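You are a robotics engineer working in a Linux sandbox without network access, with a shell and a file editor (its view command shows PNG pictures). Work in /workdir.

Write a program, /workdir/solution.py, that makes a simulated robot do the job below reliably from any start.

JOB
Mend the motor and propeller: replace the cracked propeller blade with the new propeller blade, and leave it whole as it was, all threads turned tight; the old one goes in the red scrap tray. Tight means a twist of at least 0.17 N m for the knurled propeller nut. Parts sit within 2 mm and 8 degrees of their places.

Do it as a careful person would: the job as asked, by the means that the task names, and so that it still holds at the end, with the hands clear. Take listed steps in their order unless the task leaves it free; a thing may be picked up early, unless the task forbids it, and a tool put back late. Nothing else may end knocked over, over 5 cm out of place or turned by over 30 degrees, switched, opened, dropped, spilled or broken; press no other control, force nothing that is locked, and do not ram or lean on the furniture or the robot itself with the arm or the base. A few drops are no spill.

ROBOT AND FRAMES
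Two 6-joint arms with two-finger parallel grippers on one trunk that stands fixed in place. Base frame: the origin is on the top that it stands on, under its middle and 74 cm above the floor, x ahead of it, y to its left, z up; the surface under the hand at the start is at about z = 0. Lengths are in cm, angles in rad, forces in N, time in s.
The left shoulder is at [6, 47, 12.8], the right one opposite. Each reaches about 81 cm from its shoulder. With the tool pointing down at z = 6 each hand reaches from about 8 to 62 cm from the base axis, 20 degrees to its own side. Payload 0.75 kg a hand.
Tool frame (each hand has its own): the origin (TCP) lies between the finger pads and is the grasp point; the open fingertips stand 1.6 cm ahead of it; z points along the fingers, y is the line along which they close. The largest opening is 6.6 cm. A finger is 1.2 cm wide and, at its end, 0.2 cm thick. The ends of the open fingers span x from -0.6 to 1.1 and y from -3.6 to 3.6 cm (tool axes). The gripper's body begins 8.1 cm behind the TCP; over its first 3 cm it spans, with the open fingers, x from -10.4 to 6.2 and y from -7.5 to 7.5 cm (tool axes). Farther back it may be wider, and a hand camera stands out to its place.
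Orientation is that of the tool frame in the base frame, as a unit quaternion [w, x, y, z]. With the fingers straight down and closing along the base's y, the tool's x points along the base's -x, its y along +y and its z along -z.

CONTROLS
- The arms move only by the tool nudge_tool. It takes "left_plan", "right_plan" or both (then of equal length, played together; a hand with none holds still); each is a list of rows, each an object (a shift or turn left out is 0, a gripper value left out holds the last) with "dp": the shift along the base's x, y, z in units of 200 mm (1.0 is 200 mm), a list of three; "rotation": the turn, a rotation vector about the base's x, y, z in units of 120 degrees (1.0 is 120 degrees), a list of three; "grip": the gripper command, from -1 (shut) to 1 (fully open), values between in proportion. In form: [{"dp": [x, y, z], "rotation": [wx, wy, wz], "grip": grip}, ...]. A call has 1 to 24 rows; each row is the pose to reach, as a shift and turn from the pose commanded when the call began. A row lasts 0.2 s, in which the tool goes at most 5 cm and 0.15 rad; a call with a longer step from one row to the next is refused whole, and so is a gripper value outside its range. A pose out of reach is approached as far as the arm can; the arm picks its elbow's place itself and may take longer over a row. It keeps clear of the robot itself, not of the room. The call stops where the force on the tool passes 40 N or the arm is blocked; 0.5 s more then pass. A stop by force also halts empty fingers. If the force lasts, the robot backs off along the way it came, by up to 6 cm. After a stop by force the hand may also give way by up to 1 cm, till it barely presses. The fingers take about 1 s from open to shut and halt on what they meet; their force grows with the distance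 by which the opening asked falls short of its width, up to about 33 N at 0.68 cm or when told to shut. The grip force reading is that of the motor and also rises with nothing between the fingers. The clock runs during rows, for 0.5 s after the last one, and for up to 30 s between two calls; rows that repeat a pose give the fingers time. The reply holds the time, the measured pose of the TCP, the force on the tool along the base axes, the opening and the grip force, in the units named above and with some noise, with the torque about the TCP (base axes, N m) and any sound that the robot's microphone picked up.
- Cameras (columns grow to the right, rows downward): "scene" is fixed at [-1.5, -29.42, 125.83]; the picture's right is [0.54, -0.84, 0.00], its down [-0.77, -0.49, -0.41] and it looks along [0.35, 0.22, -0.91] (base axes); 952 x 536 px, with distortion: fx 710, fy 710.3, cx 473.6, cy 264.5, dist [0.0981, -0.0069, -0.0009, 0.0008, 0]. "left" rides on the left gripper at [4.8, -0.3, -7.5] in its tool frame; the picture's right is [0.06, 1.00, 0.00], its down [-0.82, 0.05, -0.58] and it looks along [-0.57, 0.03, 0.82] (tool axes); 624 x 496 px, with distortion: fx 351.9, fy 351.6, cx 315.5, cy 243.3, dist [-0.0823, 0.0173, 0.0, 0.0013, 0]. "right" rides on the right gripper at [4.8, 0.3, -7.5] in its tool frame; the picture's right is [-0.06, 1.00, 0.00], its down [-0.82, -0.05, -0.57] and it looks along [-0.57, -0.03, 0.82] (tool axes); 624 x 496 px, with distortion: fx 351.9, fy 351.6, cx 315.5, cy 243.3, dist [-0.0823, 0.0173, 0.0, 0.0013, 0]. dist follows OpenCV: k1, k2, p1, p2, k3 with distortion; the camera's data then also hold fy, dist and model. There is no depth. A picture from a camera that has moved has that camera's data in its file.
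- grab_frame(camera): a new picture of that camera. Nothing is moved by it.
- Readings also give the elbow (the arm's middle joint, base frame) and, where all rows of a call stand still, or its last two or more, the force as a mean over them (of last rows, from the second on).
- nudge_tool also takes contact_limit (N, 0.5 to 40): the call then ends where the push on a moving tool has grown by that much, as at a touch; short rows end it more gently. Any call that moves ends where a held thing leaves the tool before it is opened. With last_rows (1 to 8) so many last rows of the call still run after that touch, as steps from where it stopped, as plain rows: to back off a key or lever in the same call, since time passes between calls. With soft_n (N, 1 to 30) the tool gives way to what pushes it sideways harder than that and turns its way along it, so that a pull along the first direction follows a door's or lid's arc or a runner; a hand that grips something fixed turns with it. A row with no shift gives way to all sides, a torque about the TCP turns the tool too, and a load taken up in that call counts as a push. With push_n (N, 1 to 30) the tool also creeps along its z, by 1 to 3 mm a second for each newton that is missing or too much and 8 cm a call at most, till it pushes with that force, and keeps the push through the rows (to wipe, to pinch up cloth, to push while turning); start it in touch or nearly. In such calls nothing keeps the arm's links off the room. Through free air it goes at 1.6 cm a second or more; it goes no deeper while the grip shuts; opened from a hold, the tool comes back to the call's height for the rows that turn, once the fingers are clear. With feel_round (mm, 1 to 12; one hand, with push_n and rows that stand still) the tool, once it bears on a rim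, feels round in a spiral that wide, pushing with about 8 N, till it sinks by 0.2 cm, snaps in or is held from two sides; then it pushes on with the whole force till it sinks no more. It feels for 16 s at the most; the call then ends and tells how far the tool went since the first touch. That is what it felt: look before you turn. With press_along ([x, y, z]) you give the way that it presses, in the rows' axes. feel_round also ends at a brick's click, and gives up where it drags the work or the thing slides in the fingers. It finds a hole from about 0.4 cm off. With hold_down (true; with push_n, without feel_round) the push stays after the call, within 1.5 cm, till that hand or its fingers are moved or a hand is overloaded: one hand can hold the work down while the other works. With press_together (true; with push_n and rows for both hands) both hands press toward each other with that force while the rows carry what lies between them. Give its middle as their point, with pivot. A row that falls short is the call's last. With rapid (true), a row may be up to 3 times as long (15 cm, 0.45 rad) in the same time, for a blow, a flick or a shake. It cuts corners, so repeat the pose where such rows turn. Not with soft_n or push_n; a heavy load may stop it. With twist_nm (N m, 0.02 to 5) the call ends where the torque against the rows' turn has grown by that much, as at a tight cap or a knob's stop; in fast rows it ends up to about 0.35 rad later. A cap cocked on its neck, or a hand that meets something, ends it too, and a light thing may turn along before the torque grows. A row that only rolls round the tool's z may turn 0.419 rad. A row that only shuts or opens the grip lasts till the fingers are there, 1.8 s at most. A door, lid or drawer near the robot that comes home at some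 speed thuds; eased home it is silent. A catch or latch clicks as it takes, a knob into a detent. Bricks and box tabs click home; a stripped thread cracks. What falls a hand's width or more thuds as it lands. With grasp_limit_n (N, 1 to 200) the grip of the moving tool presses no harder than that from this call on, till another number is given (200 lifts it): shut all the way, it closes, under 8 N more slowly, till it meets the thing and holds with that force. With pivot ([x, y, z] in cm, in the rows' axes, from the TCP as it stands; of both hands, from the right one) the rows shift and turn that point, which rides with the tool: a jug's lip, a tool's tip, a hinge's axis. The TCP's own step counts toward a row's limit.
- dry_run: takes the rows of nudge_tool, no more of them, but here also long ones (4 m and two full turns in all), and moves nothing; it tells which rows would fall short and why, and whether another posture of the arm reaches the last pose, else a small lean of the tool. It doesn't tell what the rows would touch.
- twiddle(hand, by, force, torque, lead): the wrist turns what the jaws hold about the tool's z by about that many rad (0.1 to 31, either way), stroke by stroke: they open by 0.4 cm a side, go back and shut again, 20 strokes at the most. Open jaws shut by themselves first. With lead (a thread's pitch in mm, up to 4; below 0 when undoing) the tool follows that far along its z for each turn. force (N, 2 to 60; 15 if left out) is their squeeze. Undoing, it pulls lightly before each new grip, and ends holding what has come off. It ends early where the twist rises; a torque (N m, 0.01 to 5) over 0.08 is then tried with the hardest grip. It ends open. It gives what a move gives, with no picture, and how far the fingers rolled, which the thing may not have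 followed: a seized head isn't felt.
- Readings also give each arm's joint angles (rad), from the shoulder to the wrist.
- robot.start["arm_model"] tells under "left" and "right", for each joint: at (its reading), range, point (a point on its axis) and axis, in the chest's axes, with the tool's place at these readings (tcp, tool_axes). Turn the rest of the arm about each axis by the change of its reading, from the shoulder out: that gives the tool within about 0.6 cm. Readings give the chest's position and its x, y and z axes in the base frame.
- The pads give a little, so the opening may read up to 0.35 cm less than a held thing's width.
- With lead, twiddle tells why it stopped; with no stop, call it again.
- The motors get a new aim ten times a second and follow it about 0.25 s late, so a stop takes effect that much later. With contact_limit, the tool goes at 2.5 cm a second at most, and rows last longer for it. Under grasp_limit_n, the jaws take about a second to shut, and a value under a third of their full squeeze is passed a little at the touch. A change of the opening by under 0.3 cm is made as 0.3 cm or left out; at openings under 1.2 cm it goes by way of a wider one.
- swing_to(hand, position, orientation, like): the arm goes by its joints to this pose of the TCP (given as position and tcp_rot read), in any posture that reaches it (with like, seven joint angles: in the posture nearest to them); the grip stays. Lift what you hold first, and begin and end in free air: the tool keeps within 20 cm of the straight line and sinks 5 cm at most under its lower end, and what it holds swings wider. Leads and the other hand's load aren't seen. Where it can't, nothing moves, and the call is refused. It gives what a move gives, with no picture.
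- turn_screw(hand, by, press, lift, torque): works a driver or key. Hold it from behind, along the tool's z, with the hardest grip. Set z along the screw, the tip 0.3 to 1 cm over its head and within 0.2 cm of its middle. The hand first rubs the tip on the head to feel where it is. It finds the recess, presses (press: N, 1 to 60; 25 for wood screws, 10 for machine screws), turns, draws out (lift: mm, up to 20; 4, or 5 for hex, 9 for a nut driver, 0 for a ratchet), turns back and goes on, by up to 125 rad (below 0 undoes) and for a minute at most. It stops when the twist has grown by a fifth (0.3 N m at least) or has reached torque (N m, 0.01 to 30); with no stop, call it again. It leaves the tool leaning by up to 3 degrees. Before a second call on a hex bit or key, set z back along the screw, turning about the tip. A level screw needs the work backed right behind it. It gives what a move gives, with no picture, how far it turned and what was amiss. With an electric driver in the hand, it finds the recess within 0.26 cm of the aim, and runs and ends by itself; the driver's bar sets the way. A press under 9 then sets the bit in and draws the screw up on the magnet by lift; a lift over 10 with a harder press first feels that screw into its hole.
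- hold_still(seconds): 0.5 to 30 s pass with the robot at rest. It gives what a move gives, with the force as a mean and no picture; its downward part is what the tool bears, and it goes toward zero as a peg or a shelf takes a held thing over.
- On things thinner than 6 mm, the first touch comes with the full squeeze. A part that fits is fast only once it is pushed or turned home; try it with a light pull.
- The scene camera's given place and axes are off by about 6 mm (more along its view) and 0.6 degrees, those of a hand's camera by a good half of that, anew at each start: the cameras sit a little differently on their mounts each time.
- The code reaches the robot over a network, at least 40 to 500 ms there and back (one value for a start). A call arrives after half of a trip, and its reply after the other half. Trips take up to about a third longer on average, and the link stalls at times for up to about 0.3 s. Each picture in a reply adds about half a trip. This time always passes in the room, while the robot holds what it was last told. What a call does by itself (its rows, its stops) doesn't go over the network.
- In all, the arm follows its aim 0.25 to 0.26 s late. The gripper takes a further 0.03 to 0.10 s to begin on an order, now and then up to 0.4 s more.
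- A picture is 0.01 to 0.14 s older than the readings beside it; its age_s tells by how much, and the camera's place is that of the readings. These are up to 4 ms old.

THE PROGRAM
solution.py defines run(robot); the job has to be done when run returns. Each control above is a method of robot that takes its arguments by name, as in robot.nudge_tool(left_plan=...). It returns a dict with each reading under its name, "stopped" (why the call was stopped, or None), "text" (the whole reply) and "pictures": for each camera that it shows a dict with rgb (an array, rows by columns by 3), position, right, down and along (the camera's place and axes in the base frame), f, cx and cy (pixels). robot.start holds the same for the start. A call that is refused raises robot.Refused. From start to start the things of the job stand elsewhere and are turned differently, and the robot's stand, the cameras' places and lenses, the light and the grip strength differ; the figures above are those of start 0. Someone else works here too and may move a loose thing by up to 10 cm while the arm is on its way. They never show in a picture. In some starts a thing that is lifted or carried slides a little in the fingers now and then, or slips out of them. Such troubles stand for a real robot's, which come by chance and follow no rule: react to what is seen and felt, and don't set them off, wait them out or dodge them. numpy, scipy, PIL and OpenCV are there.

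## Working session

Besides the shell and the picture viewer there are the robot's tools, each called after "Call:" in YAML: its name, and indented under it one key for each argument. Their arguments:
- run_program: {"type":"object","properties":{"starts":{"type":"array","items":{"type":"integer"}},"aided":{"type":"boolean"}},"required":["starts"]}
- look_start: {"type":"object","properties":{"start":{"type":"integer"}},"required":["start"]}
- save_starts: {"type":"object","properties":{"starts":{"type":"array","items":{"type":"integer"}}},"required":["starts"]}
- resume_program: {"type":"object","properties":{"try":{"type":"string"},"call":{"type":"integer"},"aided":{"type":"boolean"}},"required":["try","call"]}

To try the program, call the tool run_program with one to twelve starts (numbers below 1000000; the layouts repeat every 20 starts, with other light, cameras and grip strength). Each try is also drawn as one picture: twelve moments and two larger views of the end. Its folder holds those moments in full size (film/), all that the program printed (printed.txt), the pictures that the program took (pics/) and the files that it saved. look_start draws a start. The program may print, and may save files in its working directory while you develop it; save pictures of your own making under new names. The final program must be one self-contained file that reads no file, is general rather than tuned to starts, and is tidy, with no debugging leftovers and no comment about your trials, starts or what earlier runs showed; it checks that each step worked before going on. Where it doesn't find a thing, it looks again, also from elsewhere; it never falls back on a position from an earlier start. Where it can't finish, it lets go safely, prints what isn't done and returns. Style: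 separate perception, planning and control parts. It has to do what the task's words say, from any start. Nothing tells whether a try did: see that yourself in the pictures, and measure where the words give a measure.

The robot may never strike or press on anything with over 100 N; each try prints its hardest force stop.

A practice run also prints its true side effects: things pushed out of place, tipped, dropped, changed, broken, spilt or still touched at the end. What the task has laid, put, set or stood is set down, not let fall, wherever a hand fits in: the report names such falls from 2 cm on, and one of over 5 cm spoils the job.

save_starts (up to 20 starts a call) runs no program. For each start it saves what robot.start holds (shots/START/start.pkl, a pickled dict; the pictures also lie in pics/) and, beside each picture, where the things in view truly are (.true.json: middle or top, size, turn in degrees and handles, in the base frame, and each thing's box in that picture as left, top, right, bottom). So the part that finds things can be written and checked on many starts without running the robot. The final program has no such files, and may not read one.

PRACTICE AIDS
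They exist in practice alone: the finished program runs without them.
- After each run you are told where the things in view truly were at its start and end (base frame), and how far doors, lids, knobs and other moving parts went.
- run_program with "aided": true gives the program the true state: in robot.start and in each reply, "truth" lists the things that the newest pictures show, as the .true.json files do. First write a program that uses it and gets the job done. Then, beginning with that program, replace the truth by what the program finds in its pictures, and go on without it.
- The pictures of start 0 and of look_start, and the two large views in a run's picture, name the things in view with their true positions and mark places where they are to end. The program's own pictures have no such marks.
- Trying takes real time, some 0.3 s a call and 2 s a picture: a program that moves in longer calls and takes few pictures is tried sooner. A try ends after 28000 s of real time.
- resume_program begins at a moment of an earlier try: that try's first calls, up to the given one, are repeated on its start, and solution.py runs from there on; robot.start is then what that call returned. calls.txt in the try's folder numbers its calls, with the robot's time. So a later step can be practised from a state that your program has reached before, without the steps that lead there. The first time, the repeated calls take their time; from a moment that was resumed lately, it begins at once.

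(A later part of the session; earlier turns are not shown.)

View /workdir/tmp/m.png

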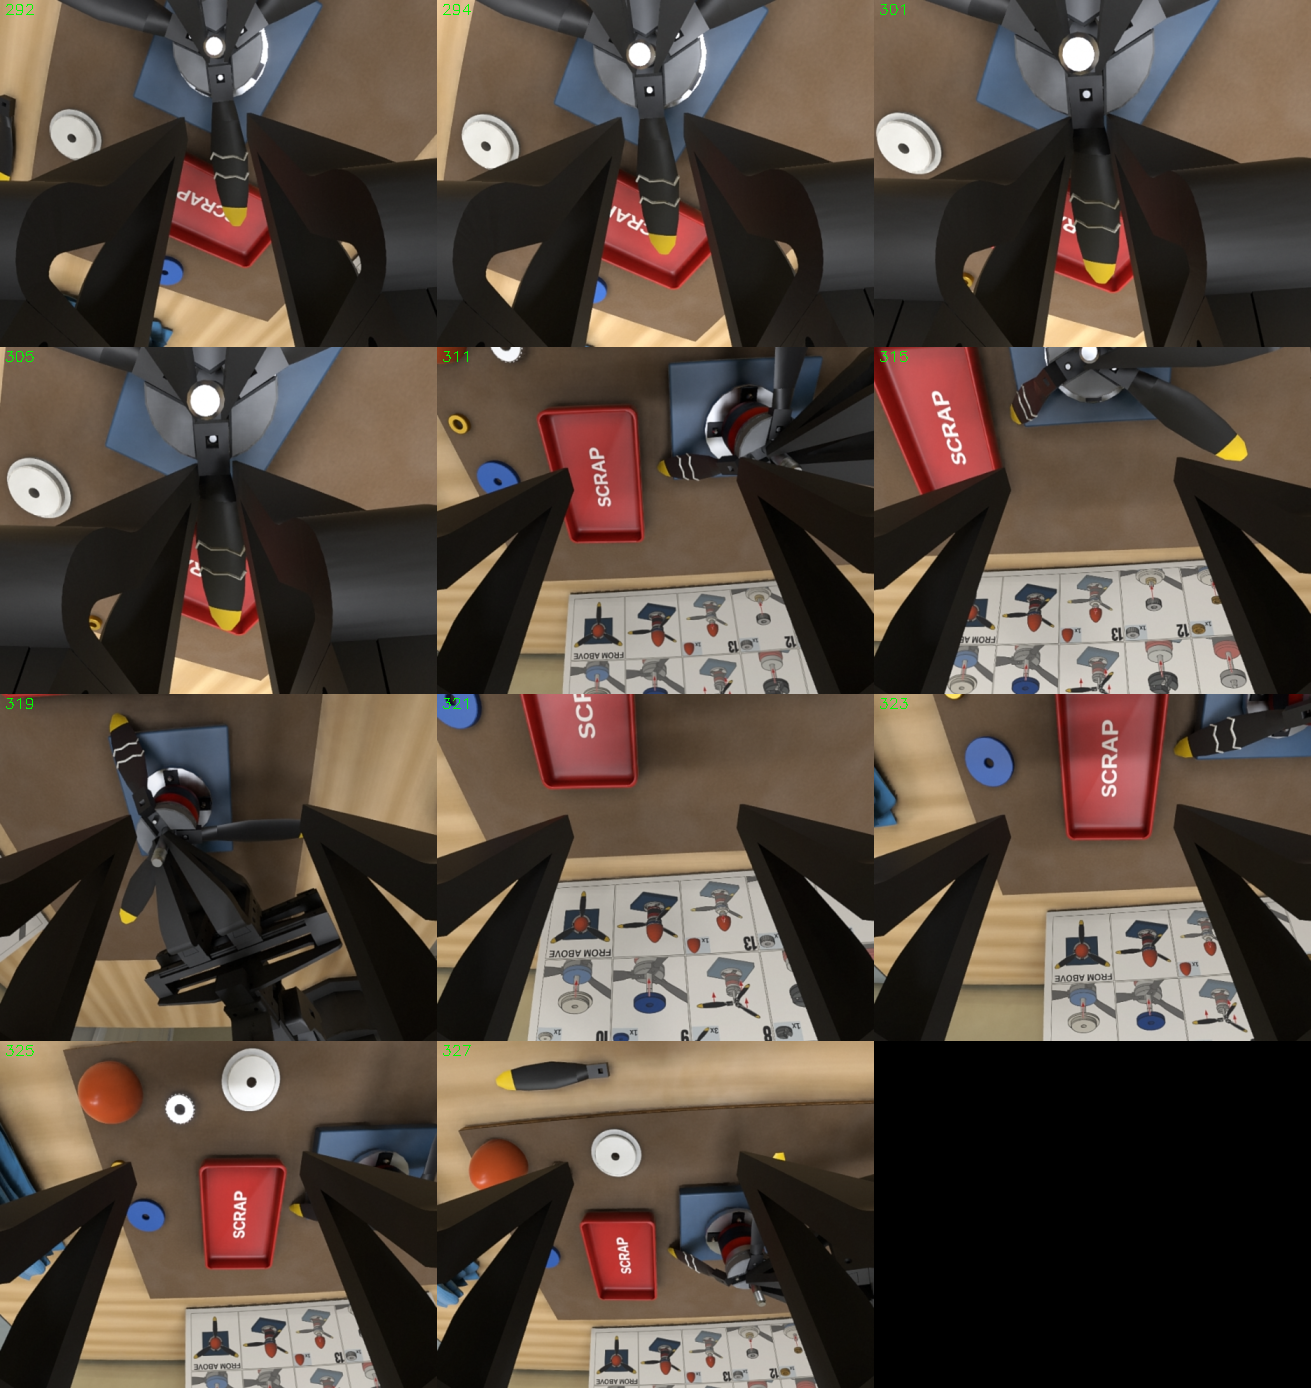

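```bash
cd /workdir && wc -l src/* && cat src/e_job.py
```

```text
  107 src/a_base.py
   25 src/a_dims.py
  250 src/b1_pic.py
  102 src/b2_rig.py
  207 src/b3_things.py
  139 src/b4_plan.py
  324 src/c_arm.py
  127 src/d_bench.py
  525 src/e_job.py
   11 src/f_run.py
 1817 total
# ---------------------------------------------------------------------------
# The job
# ---------------------------------------------------------------------------
class Job(Bench):
    """The steps of the repair; each can be begun again after a mishap."""
    WORK_YAW = 60 * DEG                 # the right hand's yaw at the middle of its wrist's range
    FITTING_GRASP = (0.6, 0.42, 103 * DEG)

    def __init__(self, robot):
        super().__init__(robot)
        self.shaft = SHAFT_TOP * UP     # the middle of the shaft's end
        self.hub = None                 # the hub's pose, once it lies bare
        self.first_slot = None          # the cracked blade's bearing at the beginning
        self.nut_turn = THREAD_TURN     # how far the nut is screwed on
        self.pressing = None            # the force with which the left hand bears down, while it is at the motor

    def steps(self):
        return [('find the motor', self.get_bearings),
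                ('find the scrap tray', self.find_tray),
                ('bring the new blade within reach of the right hand', self.bring_blade),
                ('turn the cracked blade away from the left hand', self.present_blade),
                ('hold the bell', self.hold_bell),
                ('take off the spinner', lambda: self.take_off(SPINNER)),
                ('take off the nut', self.unscrew),
                ('take off the washer', lambda: self.take_off(WASHER)),
                ('take off the back plate', lambda: self.take_off(BACK_PLATE)),
                ('take off the hub plate', lambda: self.take_off(HUB_PLATE)),
                ('hold the hub down', self.hold_hub),
                ('scrap the cracked blade', self.scrap_blade),
                ('let go of the hub', self.let_go),
                ('fit the new blade', self.fit_blade),
                ('put on the hub plate', lambda: self.put_on(HUB_PLATE)),
                ('put on the back plate', lambda: self.put_on(BACK_PLATE)),
                ('put on the washer', lambda: self.put_on(WASHER)),
                ('hold the bell again', self.hold_bell),
                ('screw the nut tight', self.screw_on),
                ('let go of the bell', self.let_go),
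                ('turn the propeller back', self.turn_back),
                ('put on the spinner', self.press_spinner),
                ('take the hands away', lambda: self.withdraw(self.right))]

    def attempt(self, step, tries=4):
        for _ in range(tries):
            try:
                return step()
            except Mishap as mishap:
                print(f'Trying again: {mishap}.')
                self.attempt(self.recover, tries - 1)
        raise Unfinished('it keeps going wrong')

    def recover(self):
        """Frees the hands after a mishap, and looks for what one of them has lost."""
        if self.pressing is not None:
            self.press(self.pressing)
        for hand in (self.left, self.right):
            if hand.carries:
                self.put_aside(hand)
            elif hand.thing:
                thing, place = hand.thing, hand.carried.carry([hand.thing.middle, 0, 0])
                hand.grip(thing.opening)
                hand.rise(3)
                self.search(hand, thing, place)

    def put_aside(self, hand):
        if hand is self.right and hand.thing is NEW_BLADE:
            self.set_down(hand, self.layout.store(hand, self.FITTING_GRASP))
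        else:
            self.set_down(hand, self.layout.parking(hand, hand.carried.yaw))

    def give_up(self):
        """Sets down what the hands hold and takes them away."""
        for hand in (self.right, self.left):
            try:
                if hand is self.left and self.pressing is not None:
                    self.let_go()
                elif hand.thing:
                    self.put_aside(hand)
                else:
                    hand.grip(min(hand.width + 1.5, OPEN))
                self.withdraw(hand)
            except (Unfinished, Mishap, hand.robot.Refused) as trouble:
                print(f'The {hand.side} hand stays where it is: {trouble}.')

    # -- getting ready --------------------------------------------------------
    def find_tray(self):
        if self.see(self.right, TRAY, level([5, -10, 0]), 22) is None:
            self.withdraw(self.left)
            self.find(self.right, TRAY, np.array([8.0, -12, 0]))

    def bring_blade(self):
        """The new blade goes from the left hand to the right one, which lays it ready on its own side."""
        left, right, dips = self.left, self.right, (92, 84, 100, 76, 108, 68, 116, 60, 124)
        if NEW_BLADE not in self.layout.places:
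            self.withdraw(right)
            self.find(left, NEW_BLADE, np.array([4.0, 18, 0]))
        for _ in range(3):
            self.withdraw(left)
            try:
                self.pick(right, NEW_BLADE, [(0.33, 0.52, dip * DEG) for dip in dips[:3]])
                return self.put_aside(right)
            except NoRoom:
                self.withdraw(right)
            self.pick(left, NEW_BLADE, [(0.33, 0.52, dip * DEG) for dip in dips])
            self.set_down(left, self.layout.hand_over(left, (0.33, 0.52, dips[0] * DEG)))
        raise Unfinished('the right hand cannot get to the new blade')

    def look_down(self, find, outline):
        """What `find` makes of the whole propeller from above."""
        for yaw in self.WORK_YAW + np.array([0, -15, 15, -120]) * DEG:
            self.travel(self.right, pinching(20.5 * UP - 3 * heading(yaw), tool_facing(yaw)), width=OPEN)
            found = find(self.right.look(outline, (25, 12, 6, 3, 3)))
            if found is not None:
                return found
        raise Unfinished('the blades cannot be made out')

    def present_blade(self):
        wanted = bearing(-self.left.shoulder)
        self.first_slot = self.layout.slot = self.look_down(find_cracked, fresh_rig_outline)
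        self.turn_rotor(wanted, 10 * DEG, fresh_rig_outline)

    def turn_back(self):
        self.turn_rotor(self.first_slot, 4 * DEG, rig_outline)

    def turn_rotor(self, slot, tolerance, outline):
        """Turns the whole propeller by the rim of its back plate till the blade in question has this bearing."""
        hand = self.right
        for _ in range(4):
            angle = wrapped(slot - self.layout.slot)
            if abs(angle) < tolerance:
                return
            over = lambda z: Pose(at_height(self.shaft, z + PINCH[2]), tool_facing(self.WORK_YAW - angle / 2))
            self.travel(hand, over(self.layout.motor_top + 1.5), width=OPEN)
            hand.look()
            hand.settle(over(BACK_PLATE.seat + 0.1))
            hand.grip(0)
            if holds(hand, BACK_PLATE):
                hand.roll(-angle, step=0.2)
                self.layout.slot += angle
            hand.grip(OPEN)
            hand.rise(7)
            blades = self.look_down(find_blades, outline)
            self.layout.slot = wrapped(min(blades, key=lambda blade: abs(wrapped(blade - self.layout.slot))))
        if abs(wrapped(slot - self.layout.slot)) > 3 * tolerance:
            raise Unfinished('the propeller does not turn')

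    # -- the left hand's holds ------------------------------------------------
    def by_bell(self, out, z, dip):
        """A pose of the left hand that points at the motor through the nearest gap between the blades."""
        straight = bearing(self.left.shoulder)
        gaps = wrapped(self.layout.slot + np.array([60, 180, 300]) * DEG - straight)
        side = straight + np.clip(min(gaps, key=abs), -12 * DEG, 12 * DEG)
        return Pose(out * heading(side) + z * UP, tool_facing(side - np.pi, dip * DEG))

    def by_shaft(self, out, z):
        """A pose of the left hand, nearly level, with the lower corners of its fingertips at this place."""
        place, R = self.by_bell(out, z, 15)
        return Pose(place - R @ CORNER, R)

    def press(self, force):
        self.pressing = force
        self.left.bear_down(force)

    def hold_bell(self):
        hand = self.left
        if self.pressing is not None:
            self.let_go()
        self.withdraw(self.right)
        hand.swing(self.by_bell(10, 20, 80))
        hand.look(reaches=(25, 12, 6, 3, 3))
        hand.swing(self.by_bell(8, 16, 55), width=5.8)
        hand.look(bell_outline, (20, 12, 6, 3, 3))
        hand.swing(self.by_bell(7.5, 8.3, 14))
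        self.pressing = 0
        for _ in range(3):
            hand.look(bell_outline)
            hand.settle(self.by_bell(4.2, 6.35, 12), across=0.2, upright=0.2)
            hand.look(bell_outline)
            hand.settle(self.by_bell(1.15, 6.3, 12), across=0.1, upright=0.15)
            hand.grip(0)
            if abs(hand.width - BELL_WIDTH) < 0.25:
                return self.press(17)
            hand.grip(5.8)
            hand.move(self.by_bell(5.8, 6.55, 12), step=1.5)
        raise Unfinished('the left hand gets no hold on the bell')

    def hold_hub(self):
        """The left hand goes from the bell to the shaft, and grips it right above the hub and the sound blades' roots."""
        hand = self.left
        hand.bear_down(0)
        hand.grip(5.8)
        hand.move(self.by_bell(5.8, 6.35, 12), step=1.5)
        hand.grip(2.0)
        hand.settle(self.by_shaft(4.2, 10.9), across=0.3, upright=0.3)
        hand.look(bell_outline)
        hand.settle(self.by_shaft(1.5, 10.9), across=0.2, upright=0.2)
        hand.look(bell_outline)
        hand.settle(self.by_shaft(-0.25, 10.8), across=0.12, upright=0.2)
        hand.grip(1.3)
        hand.settle(self.by_shaft(-0.25, 10.15), across=0.15, upright=0.15, step=0.3, tries=3)
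        hand.bear_down(8)
        hand.grip(0)
        if abs(hand.width - SHAFT_WIDTH) > 0.25:
            raise Unfinished('the left hand gets no hold on the shaft')
        self.press(12)

    def let_go(self):
        """The left hand leaves the motor the way it came."""
        hand = self.left
        self.withdraw(self.right)
        hand.bear_down(0)
        hand.grip(min(hand.width + 1.5, OPEN))
        self.pressing = None
        if hand.pose.p[2] > HUB_TOP:
            hand.rise(0.8, step=0.3)
        z = hand.pose.p[2]
        for out in (4, 8, 12):
            hand.move(self.by_bell(out, z + 0.1 * out, 14), step=1.5, learn=False)
        hand.swing(self.by_bell(12, 17, 55))
        hand.swing(self.by_bell(14, 20, 80))
        self.withdraw(hand)

    # -- taking apart ---------------------------------------------------------
    def facing(self, part):
        """The hand's yaw and dip for a part: upright for those that are turned or pressed."""
        return (self.WORK_YAW, 90 * DEG) if isinstance(part, Knob) else (self.layout.slot, 100 * DEG)

    def find_on_motor(self, part, foot):
        """Looks from above for a part on the shaft, with its foot at about this height; returns its pose or None."""
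        hand, (yaw, dip) = self.right, self.facing(part)
        expected = level(at_height(self.shaft, foot))
        for turned in (0, 25 * DEG):
            above = level(at_height(self.shaft, self.layout.motor_top + 1.2))
            self.travel(hand, part.grasp(above, yaw + turned, dip), width=part.opening)
            picture = hand.look()
            if part.is_at(picture, expected):
                pose = locate(picture, part.outline, expected, 0.2)
                return level(fit_pose(picture, part.outline, pose, (0.15, 0.15, 0.1, 0.5, 0.5, 0.01))[0].p)
        return None

    def expect_on_motor(self, part, foot):
        pose = self.find_on_motor(part, foot)
        if pose is None:
            raise Unfinished(f'the {part.name} is not to be seen on the motor')
        return pose

    def take_off(self, part):
        if part in self.layout.places:
            return
        hand, pose = self.right, self.expect_on_motor(part, part.seat)
        hand.settle(part.grasp(pose, *self.facing(part)))
        self.clasp(part)
        self.park(part, hand.pose.inverse() @ pose)

    def clasp(self, part):
        """Shuts the right hand on a part on the shaft."""
        hand = self.right
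        hand.grip(0)
        if not holds(hand, part):
            hand.grip(part.opening)
            hand.rise(part.height + 2.0)
            raise Mishap(f'the fingers have missed the {part.name}')

    def park(self, part, held):
        """Draws a clasped part off the shaft and sets it on the board."""
        hand = self.right
        hand.thing, hand.held = part, held
        hand.move(hand.pose.shifted((SHAFT_TOP + 1.5 - hand.carried.p[2]) * UP), step=0.6)
        self.layout.motor_top = SHAFT_TOP + 0.1
        turned = self.facing(part)[0] - bearing(-hand.pose.R[:, 0])
        self.set_down(hand, self.layout.parking(hand, hand.carried.yaw + turned))

    @property
    def nut_foot(self):
        return NUT.seat + THREAD_LEAD * np.clip(THREAD_TURN - self.nut_turn, 0, THREAD_TURN)

    def over_nut(self, foot, yaw):
        return NUT.grasp(level(at_height(self.shaft, foot)), yaw)

    def unscrew(self):
        if NUT in self.layout.places:
            return
        hand = self.right
        nut = self.expect_on_motor(NUT, self.nut_foot)
        self.shaft, higher = at_height(nut.p, SHAFT_TOP), nut.p[2] - self.nut_foot
        hand.settle(self.over_nut(14.2, self.WORK_YAW), across=0.2, upright=0.3)
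        hand.roll(STROKE / 2)
        for _ in range(14):
            hand.settle(self.over_nut(self.nut_foot + higher, self.WORK_YAW - STROKE / 2), across=0.12, upright=0.18)
            self.clasp(NUT)
            hand.roll(-STROKE)
            self.nut_turn -= STROKE
            if self.nut_turn < 3 and self.comes_away(hand):
                return self.park(NUT, NUT.grasp(level(np.zeros(3)), 0).inverse())
            hand.grip(3.8)
            hand.roll(STROKE)
        raise Unfinished('the nut does not come off')

    @staticmethod
    def comes_away(hand):
        """Pulls lightly at what the hand holds; gives way again if that is fast."""
        aim, height = hand.aim, hand.pose.p[2]
        for pull in (0.9, 1.3, 1.7, 2.1):
            hand.play([aim.shifted(pull * UP)] * 2)
            if hand.force[2] < -11:
                break
            if hand.pose.p[2] - height > 0.9:
                return True
        hand.play([aim])
        return False

    # -- changing the blade ---------------------------------------------------
    def find_hub(self, picture):
        guess = self.hub or level(at_height(self.shaft, HUB_TOP), self.layout.slot)
        hub = fit_pose(picture, hub_outline, locate(picture, hub_outline, guess, 0.3, 10 * DEG), (0.2, 0.2, 0.03, 0.1, 0.1, 5))[0]
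        self.hub, self.layout.slot = level(at_height(hub.p, HUB_TOP), hub.yaw), hub.yaw

    def on_pin(self, up, out=0.0):
        """The pose of a blade over the pin of the slot."""
        return self.hub @ level([PIN + out, 0, up])

    def scrap_blade(self):
        hand = self.right
        if OLD_BLADE not in self.layout.places:
            self.draw_blade()
        elif self.layout.in_tray(self.layout.places[OLD_BLADE].carry(OLD_BLADE.body)):
            return
        else:
            self.pick(hand, OLD_BLADE, [(0.33, 0.52, dip * DEG) for dip in (100, 90, 110, 80, 70, 120)])
        for _ in range(4):
            tool = self.layout.scrapping(hand)
            self.travel(hand, tool.shifted(7 * UP))
            if TRAY.is_at(self.look_past(hand), self.layout.places[TRAY]):
                return self.set_down(hand, tool)
            self.find(hand, TRAY, self.layout.places[TRAY].p)
        raise Unfinished('the scrap tray is not where it seemed to be')

    def draw_blade(self):
        """Lifts the cracked blade off its pin, by the bit of its root that juts out of the hub."""
        hand = self.right

        def at_root(up):
            R = tool_facing(self.hub.yaw, 100 * DEG)
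            return Pose(self.hub.carry([2.22, 0, up - 1.0]) - R @ CORNER, R)
        self.hub = level(at_height(self.shaft, HUB_TOP), self.layout.slot)
        self.travel(hand, at_root(4.9), width=2.4)
        self.find_hub(hand.look())
        hand.settle(at_root(2.1), across=0.2, upright=0.3)
        self.find_hub(hand.look())
        hand.settle(at_root(0), across=0.07, upright=0.1)
        hand.grip(0)
        if not 0.9 < hand.width < 1.6:
            hand.grip(2.4)
            hand.rise(3)
            raise Mishap('the fingers have missed the cracked blade')
        drooping = self.on_pin(0.05) @ Pose(np.zeros(3), turn([0, 4 * DEG, 0]))
        hand.thing, hand.held = OLD_BLADE, hand.pose.inverse() @ drooping
        for up in (0.05, 0.5, 1.2):
            hand.settle(self.on_pin(up) @ hand.held.inverse(), step=0.3, tries=3)
            hand.look()
        hand.move(hand.pose.shifted(4.5 * UP))

    def fetch_blade(self):
        """The right hand lifts the new blade, which is laid ready again if it has been moved to an awkward place."""
        try:
            self.pick(self.right, NEW_BLADE, [self.FITTING_GRASP])
        except NoRoom:
            self.bring_blade()
            self.pick(self.right, NEW_BLADE, [self.FITTING_GRASP])

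    def fit_blade(self):
        hand = self.right
        if NEW_BLADE in self.layout.places:
            self.fetch_blade()
            self.lay_on_pin()
        over_pin = lambda up: pinching(self.on_pin(up).p, tool_facing(self.hub.yaw, 102 * DEG))
        self.travel(hand, over_pin(2.5))
        hand.grip(0)
        hand.settle(over_pin(1.1), across=0.12, upright=0.2)
        hand.ease(over_pin(-0.05).p, 0.12, 5)
        seated = hand.pinch[2] < HUB_TOP + 0.45
        hand.rise(4)
        hand.grip(NEW_BLADE.opening)
        if not (seated and NEW_BLADE.is_at(hand.look(), self.on_pin(0))):
            raise Unfinished('the new blade does not sit in its slot')

    def lay_on_pin(self):
        hand = self.right
        aim = lambda *place: self.on_pin(*place) @ hand.held.inverse()
        self.travel(hand, aim(4.5, 2.5))
        self.find_hub(hand.look())
        for out in PROBES:
            hand.settle(aim(1.6, 1.3), across=0.2, upright=0.3)
            picture = hand.look()
            self.find_hub(picture)
            blade = locate(picture, Blade.root_outline, hand.carried, 0.3)
            hand.held = hand.pose.inverse() @ fit_pose(picture, NEW_BLADE.outline, blade, (0.2, 0.2, 0.05, 1, 3, 2))[0]
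            hand.settle(aim(1.4, out), across=0.12, upright=0.2)
            if hand.ease(aim(0.52, out).p, 0.08) or hand.carried.p[2] < HUB_TOP + 0.62:
                hand.grip(1.6)
                return hand.rise(1.5)
            hand.move(aim(1.6, out), step=0.4, learn=False)
        raise Mishap('the new blade does not go onto its pin')

    # -- building up ----------------------------------------------------------
    def fetch(self, part):
        yaw, dip = self.facing(part)
        self.pick(self.right, part, [(yaw + turned, dip) for turned in sorted(np.arange(-180, 180, 15) * DEG, key=abs)])

    def upright(self, foot, yaw, ahead=0.0):
        """The right hand's pose, facing this way, that holds its part upright over the shaft with its foot at this height."""
        tool = self.right.held.inverse()
        return level(at_height(self.shaft + ahead * heading(yaw), foot), yaw - bearing(-tool.R[:, 0])) @ tool

    def check_held(self, picture):
        """Corrects the pose of the part in the right hand from a picture."""
        hand, outline = self.right, self.right.thing.outline
        pose = fit_pose(picture, outline, locate(picture, outline, hand.carried, 0.3), (0.2, 0.2, 0.05, 1, 1, 0.01))[0]
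        hand.held = hand.pose.inverse() @ pose

    def find_shaft(self, picture):
        shaft = locate(picture, shaft_outline, level(self.shaft), 0.35)
        shaft, agreeing = fit_pose(picture, shaft_outline, shaft, (0.2, 0.2, 0.01, 0.1, 0.1, 0.01))
        if agreeing[0] > 0.5:
            self.shaft = at_height(shaft.p, SHAFT_TOP)

    def thread(self, part, yaw):
        """Fetches a part and brings its bore onto the shaft's end."""
        hand, aside = self.right, part.radius + 0.7
        self.fetch(part)
        self.travel(hand, self.upright(SHAFT_TOP + 1.7, yaw, aside))
        for ahead in PROBES:
            hand.settle(self.upright(SHAFT_TOP + 0.8, yaw, aside), across=0.25, upright=0.3)
            picture = hand.look()
            self.find_shaft(picture)
            self.check_held(picture)
            hand.settle(self.upright(SHAFT_TOP + 0.7, yaw, ahead), across=0.12, upright=0.2)
            hand.ease(self.upright(SHAFT_TOP - 0.5, yaw, ahead).p, 0.08)
            if hand.carried.p[2] < SHAFT_TOP - (0.1 if part is NUT else 0.3):
                return
            hand.move(self.upright(SHAFT_TOP + 0.9, yaw, ahead), step=0.4, learn=False)
        raise Mishap(f'the {part.name} does not go onto the shaft')

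    def put_on(self, part):
        hand = self.right
        if part in self.layout.places:
            self.thread(part, self.layout.slot)
            for _ in range(3):
                hand.ease(hand.pose.p + (part.seat - 0.4 - hand.carried.p[2]) * UP, 0.2)
                if hand.carried.p[2] < part.seat + 0.7:
                    break
            hand.grip(part.opening)
            hand.rise(SHAFT_TOP + 1.5 - hand.pinch[2])
        if self.expect_on_motor(part, part.seat).p[2] > part.seat + 0.3:
            raise Unfinished(f'the {part.name} does not go down onto its seat')

    def screw_on(self):
        hand, start = self.right, self.WORK_YAW + STROKE / 2
        if NUT in self.layout.places:
            self.thread(NUT, start)
            self.nut_turn = 0.0
        else:
            self.expect_on_motor(NUT, self.nut_foot)
            hand.roll(-STROKE / 2)
            self.regrip_nut(start)
        hand.thing = hand.held = None
        for _ in range(14):
            first = hand.q[5]
            tight = not hand.roll(STROKE, twist_nm=0.1) and self.tighten(first + STROKE)
            stroke = hand.q[5] - first
            self.nut_turn += stroke
            hand.grip(3.8)
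            if tight:
                break
            hand.roll(-stroke)
            self.regrip_nut(start)
        else:
            raise Unfinished('the nut does not get tight')
        hand.rise(3)
        if self.nut_turn < THREAD_TURN - 8:
            self.unscrew()
            raise Mishap('the nut has bound short of its seat')

    def regrip_nut(self, yaw):
        self.right.settle(self.over_nut(min(self.nut_foot, SHAFT_TOP - 0.2), yaw), across=0.12, upright=0.18)
        self.clasp(NUT)

    def tighten(self, end):
        """Turns the held nut on in small steps, up to this angle of the wrist; returns whether it is tight."""
        hand = self.right
        while hand.q[5] < end and hand.roll(0.1):
            if hand.moment[2] > TIGHT:
                return True
        return False

    def press_spinner(self):
        hand = self.right
        if SPINNER in self.layout.places:
            self.fetch(SPINNER)
        else:
            pose = self.expect_on_motor(SPINNER, SPINNER.seat)
            hand.settle(SPINNER.grasp(pose, self.WORK_YAW))
            self.clasp(SPINNER)
            hand.thing, hand.held = SPINNER, hand.pose.inverse() @ pose
        yaw = self.WORK_YAW + wrapped(self.layout.slot - self.hub.yaw)
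        aim = lambda foot, ahead=0.0: self.upright(foot, yaw, ahead)
        for ahead in PROBES:
            self.travel(hand, aim(SHAFT_TOP + 2))
            self.check_held(hand.look())
            hand.settle(aim(SPINNER.seat + 1.3, ahead), across=0.12, upright=0.2)
            hand.ease(aim(SPINNER.seat - 0.5, ahead).p, 0.1)
            if hand.carried.p[2] < SPINNER.seat + 0.45:
                if not hand.heard:
                    hand.ease(aim(SPINNER.seat - 0.5, ahead).p, 0.4, 32)
                if hand.heard:
                    break
            hand.bear_down(0)
        else:
            raise Unfinished('the spinner does not snap on')
        self.layout.motor_top = SPINNER.seat + SPINNER.height
        hand.bear_down(0)
        hand.grip(OPEN)
        hand.rise(6.5)
        self.expect_on_motor(SPINNER, SPINNER.seat)
```

```bash
cd /workdir && cat src/a_dims.py && cat src/d_bench.py
```

```text
# ---------------------------------------------------------------------------
# Dimensions
# ---------------------------------------------------------------------------
FINGER = np.array([[-1.574, 0.403, -2.5], [-0.101, -0.017, 1.472], [0.875, 0.032, 1.602], [1.551, 1.775, -2.0]])
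PINCH = np.array([0.33, 0.0, 1.55])     # the middle between the fingertips, in the tool frame
CORNER = FINGER[2] * [1, 0, 1]          # the same for their corners on the camera's side
OPEN = 6.6
BOARD = (-13.0, 21.0, 28.0)             # near edge, far edge, half width
BOARD_TOP = 1.2
BELL_WIDTH, SHAFT_WIDTH = 4.1, 0.7      # as the fingers read them
HUB_TOP = 9.8
SHAFT_TOP = 13.0
PIN = 1.36                              # a blade pin's distance from the axis
THREAD_LEAD = 0.15 / (2 * np.pi)        # cm a radian
THREAD_TURN = 38.0                      # how far the nut turns from the shaft's end to its seat
STROKE = 5.2                            # how far the wrist turns the nut at a time
TIGHT = 0.31                            # N m at the wrist: the nut's 0.17 with room for friction and noise
PROBES = (0, 0, 0.08, -0.08, 0.16, -0.16)   # shifts along the line of sight at which a fit is tried


def pinching(point, R):
    """The tool's pose with the middle between the fingertips at `point`."""
    return Pose(point - R @ PINCH, R)


# ---------------------------------------------------------------------------
# Control: finding, fetching and setting down things
# ---------------------------------------------------------------------------
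def holds(hand, thing):
    """Whether the shut fingers have this thing between them; their tips give the more, the less of them bites."""
    return -0.12 * thing.width - 0.03 < hand.width - thing.width < 0.18


class Bench:
    """Both hands at the board."""

    def __init__(self, robot):
        self.left, self.right = Hand(robot, 'left'), Hand(robot, 'right')
        self.left.other, self.right.other = self.right, self.left
        self.layout = Layout()

    def get_bearings(self):
        """Each hand finds its camera's seat and the motor, from where it stands or from round about."""
        for hand in (self.left, self.right):
            hand.anchor()
            start = hand.pose
            for shift in ([0, 0, 0], [-6, 0, 4], [0, np.sign(start.p[1]) * 8, 4], [6, 0, 4], [-12, 0, 8]):
                if any(shift):
                    hand.move(start.shifted(shift))
                if hand.find_bearings():
                    break
            else:
                raise Unfinished('the motor is nowhere to be seen')

    def travel(self, hand, goal, width=None):
        """Takes the hand to a pose, over all that stands in the way."""
        goal = hand.within_reach(goal)
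        if np.linalg.norm((goal.p - hand.pose.p)[:2]) > 1.5 or np.linalg.norm(turn_of(goal.R @ hand.pose.R.T)) > 15 * DEG:
            start, end = self.layout.route(hand, goal)
            if start.p[2] > hand.pose.p[2] + 0.3:
                hand.move(start)
            hand.swing(end, width=width)
            if end.p[2] < goal.p[2] + 0.3:
                return
        hand.move(goal, width=width)

    def withdraw(self, hand):
        """Takes a hand out of the other one's way."""
        rest = ([4.0, 33, 21], -90 * DEG) if hand is self.left else ([-8.0, -22, 21], 30 * DEG)
        if np.linalg.norm(hand.pose.p - rest[0]) > 3:
            self.travel(hand, Pose(np.array(rest[0]), tool_facing(rest[1])), width=OPEN)

    def look_past(self, hand):
        """A picture in which the motor and what the hand carries are hidden."""
        picture = hand.look()
        for corners in rig_bodies(self.layout.slot, self.layout.motor_top):
            picture.hide(corners)
        if hand.thing:
            picture.hide(hand.pose.carry(hand.load))
        return picture

    def see(self, hand, thing, guess, half):
        """A lying thing's pose within ±half of `guess` from where the hand is, or None."""
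        pose = find_lying(self.look_past(hand), thing, guess, half, self.layout.floor_under)
        if pose is not None:
            self.layout.note(thing, pose)
        return pose

    def search(self, hand, thing, guess, views=14):
        """Looks over the board for a thing, first round the point `guess`; returns whether it was found."""
        self.layout.places.pop(thing, None)
        for place, station in islice(self.layout.stations(hand, guess), views):
            self.travel(hand, station, width=None if hand.thing else OPEN)
            if self.see(hand, thing, level(place), 20) is not None:
                return True
        return False

    def find(self, hand, thing, guess):
        if not self.search(hand, thing, guess):
            raise Unfinished(f'the {thing.name} is nowhere to be seen')

    def pick(self, hand, thing, grasps):
        """Lifts a lying thing; grasps lists sets of arguments for thing.grasp, the best first."""
        for _ in range(8):
            known, choice = self.layout.places[thing], self.layout.grasp_for(hand, thing, grasps)
            grasp = lambda pose: thing.grasp(pose, *choice)
            self.travel(hand, grasp(known).shifted((thing.height + 2.0) * UP), width=thing.opening)
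            pose = self.see(hand, thing, known, 3)
            if pose is None:
                self.find(hand, thing, known.carry([thing.middle, 0, 0]))
                continue
            if np.linalg.norm(pose.p - known.p) > 0.8 or abs(wrapped(pose.yaw - known.yaw)) > 8 * DEG:
                continue
            hand.settle(grasp(pose).shifted((thing.height + 0.3) * UP), across=0.2, upright=0.4)
            pose = self.see(hand, thing, pose, 1)
            if pose is None:
                continue
            pose = self.feel_floor(hand, thing, pose, grasp(pose))
            hand.settle(grasp(pose), across=0.12, upright=0.1)
            held = hand.pose.inverse() @ pose
            hand.grip(0)
            if holds(hand, thing):
                del self.layout.places[thing]
                hand.thing, hand.held = thing, Pose(held.p * [1, 0, 1], held.R)
                hand.move(hand.pose.shifted(2.5 * UP), step=1.5)
                return
            hand.grip(thing.opening)
            hand.rise(thing.height + 2.0)
        raise Unfinished(f'the fingers cannot get hold of the {thing.name}')

    @staticmethod
    def feel_floor(hand, thing, pose, tool):
        """Lowers the open fingers on both sides of a thing just seen till they touch; returns its pose as that corrects it."""
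        floor, sight = pose.p[2] - thing.origin, pose.p - (hand.pose @ hand.mount).p
        clearance = lambda tool: tool.carry(FINGER[1:3])[:, 2].min() - floor
        hand.settle(tool.shifted((0.55 - clearance(tool)) * UP), across=0.2, upright=0.3)
        hand.ease(tool.p - 1.2 * UP, 0.3)
        return pose.shifted(sight / sight[2] * np.clip(clearance(hand.pose), -0.6, 0.6))

    def set_down(self, hand, tool):
        """Carries a thing to where the tool has this pose, lowers it till it rests and lets go."""
        thing = hand.thing
        self.travel(hand, tool.shifted(2.5 * UP))
        hand.look()
        hand.settle(tool.shifted(0.8 * UP), across=0.3, upright=0.3)
        if hand.ease(tool.p - 1.5 * UP, 0.6) or hand.pose.p[2] > tool.p[2] + 1.2:
            raise Mishap(f'the {thing.name} finds no footing')
        self.layout.note(thing, hand.carried)
        hand.grip(thing.opening)
        hand.rise(thing.height + 2.0)
```

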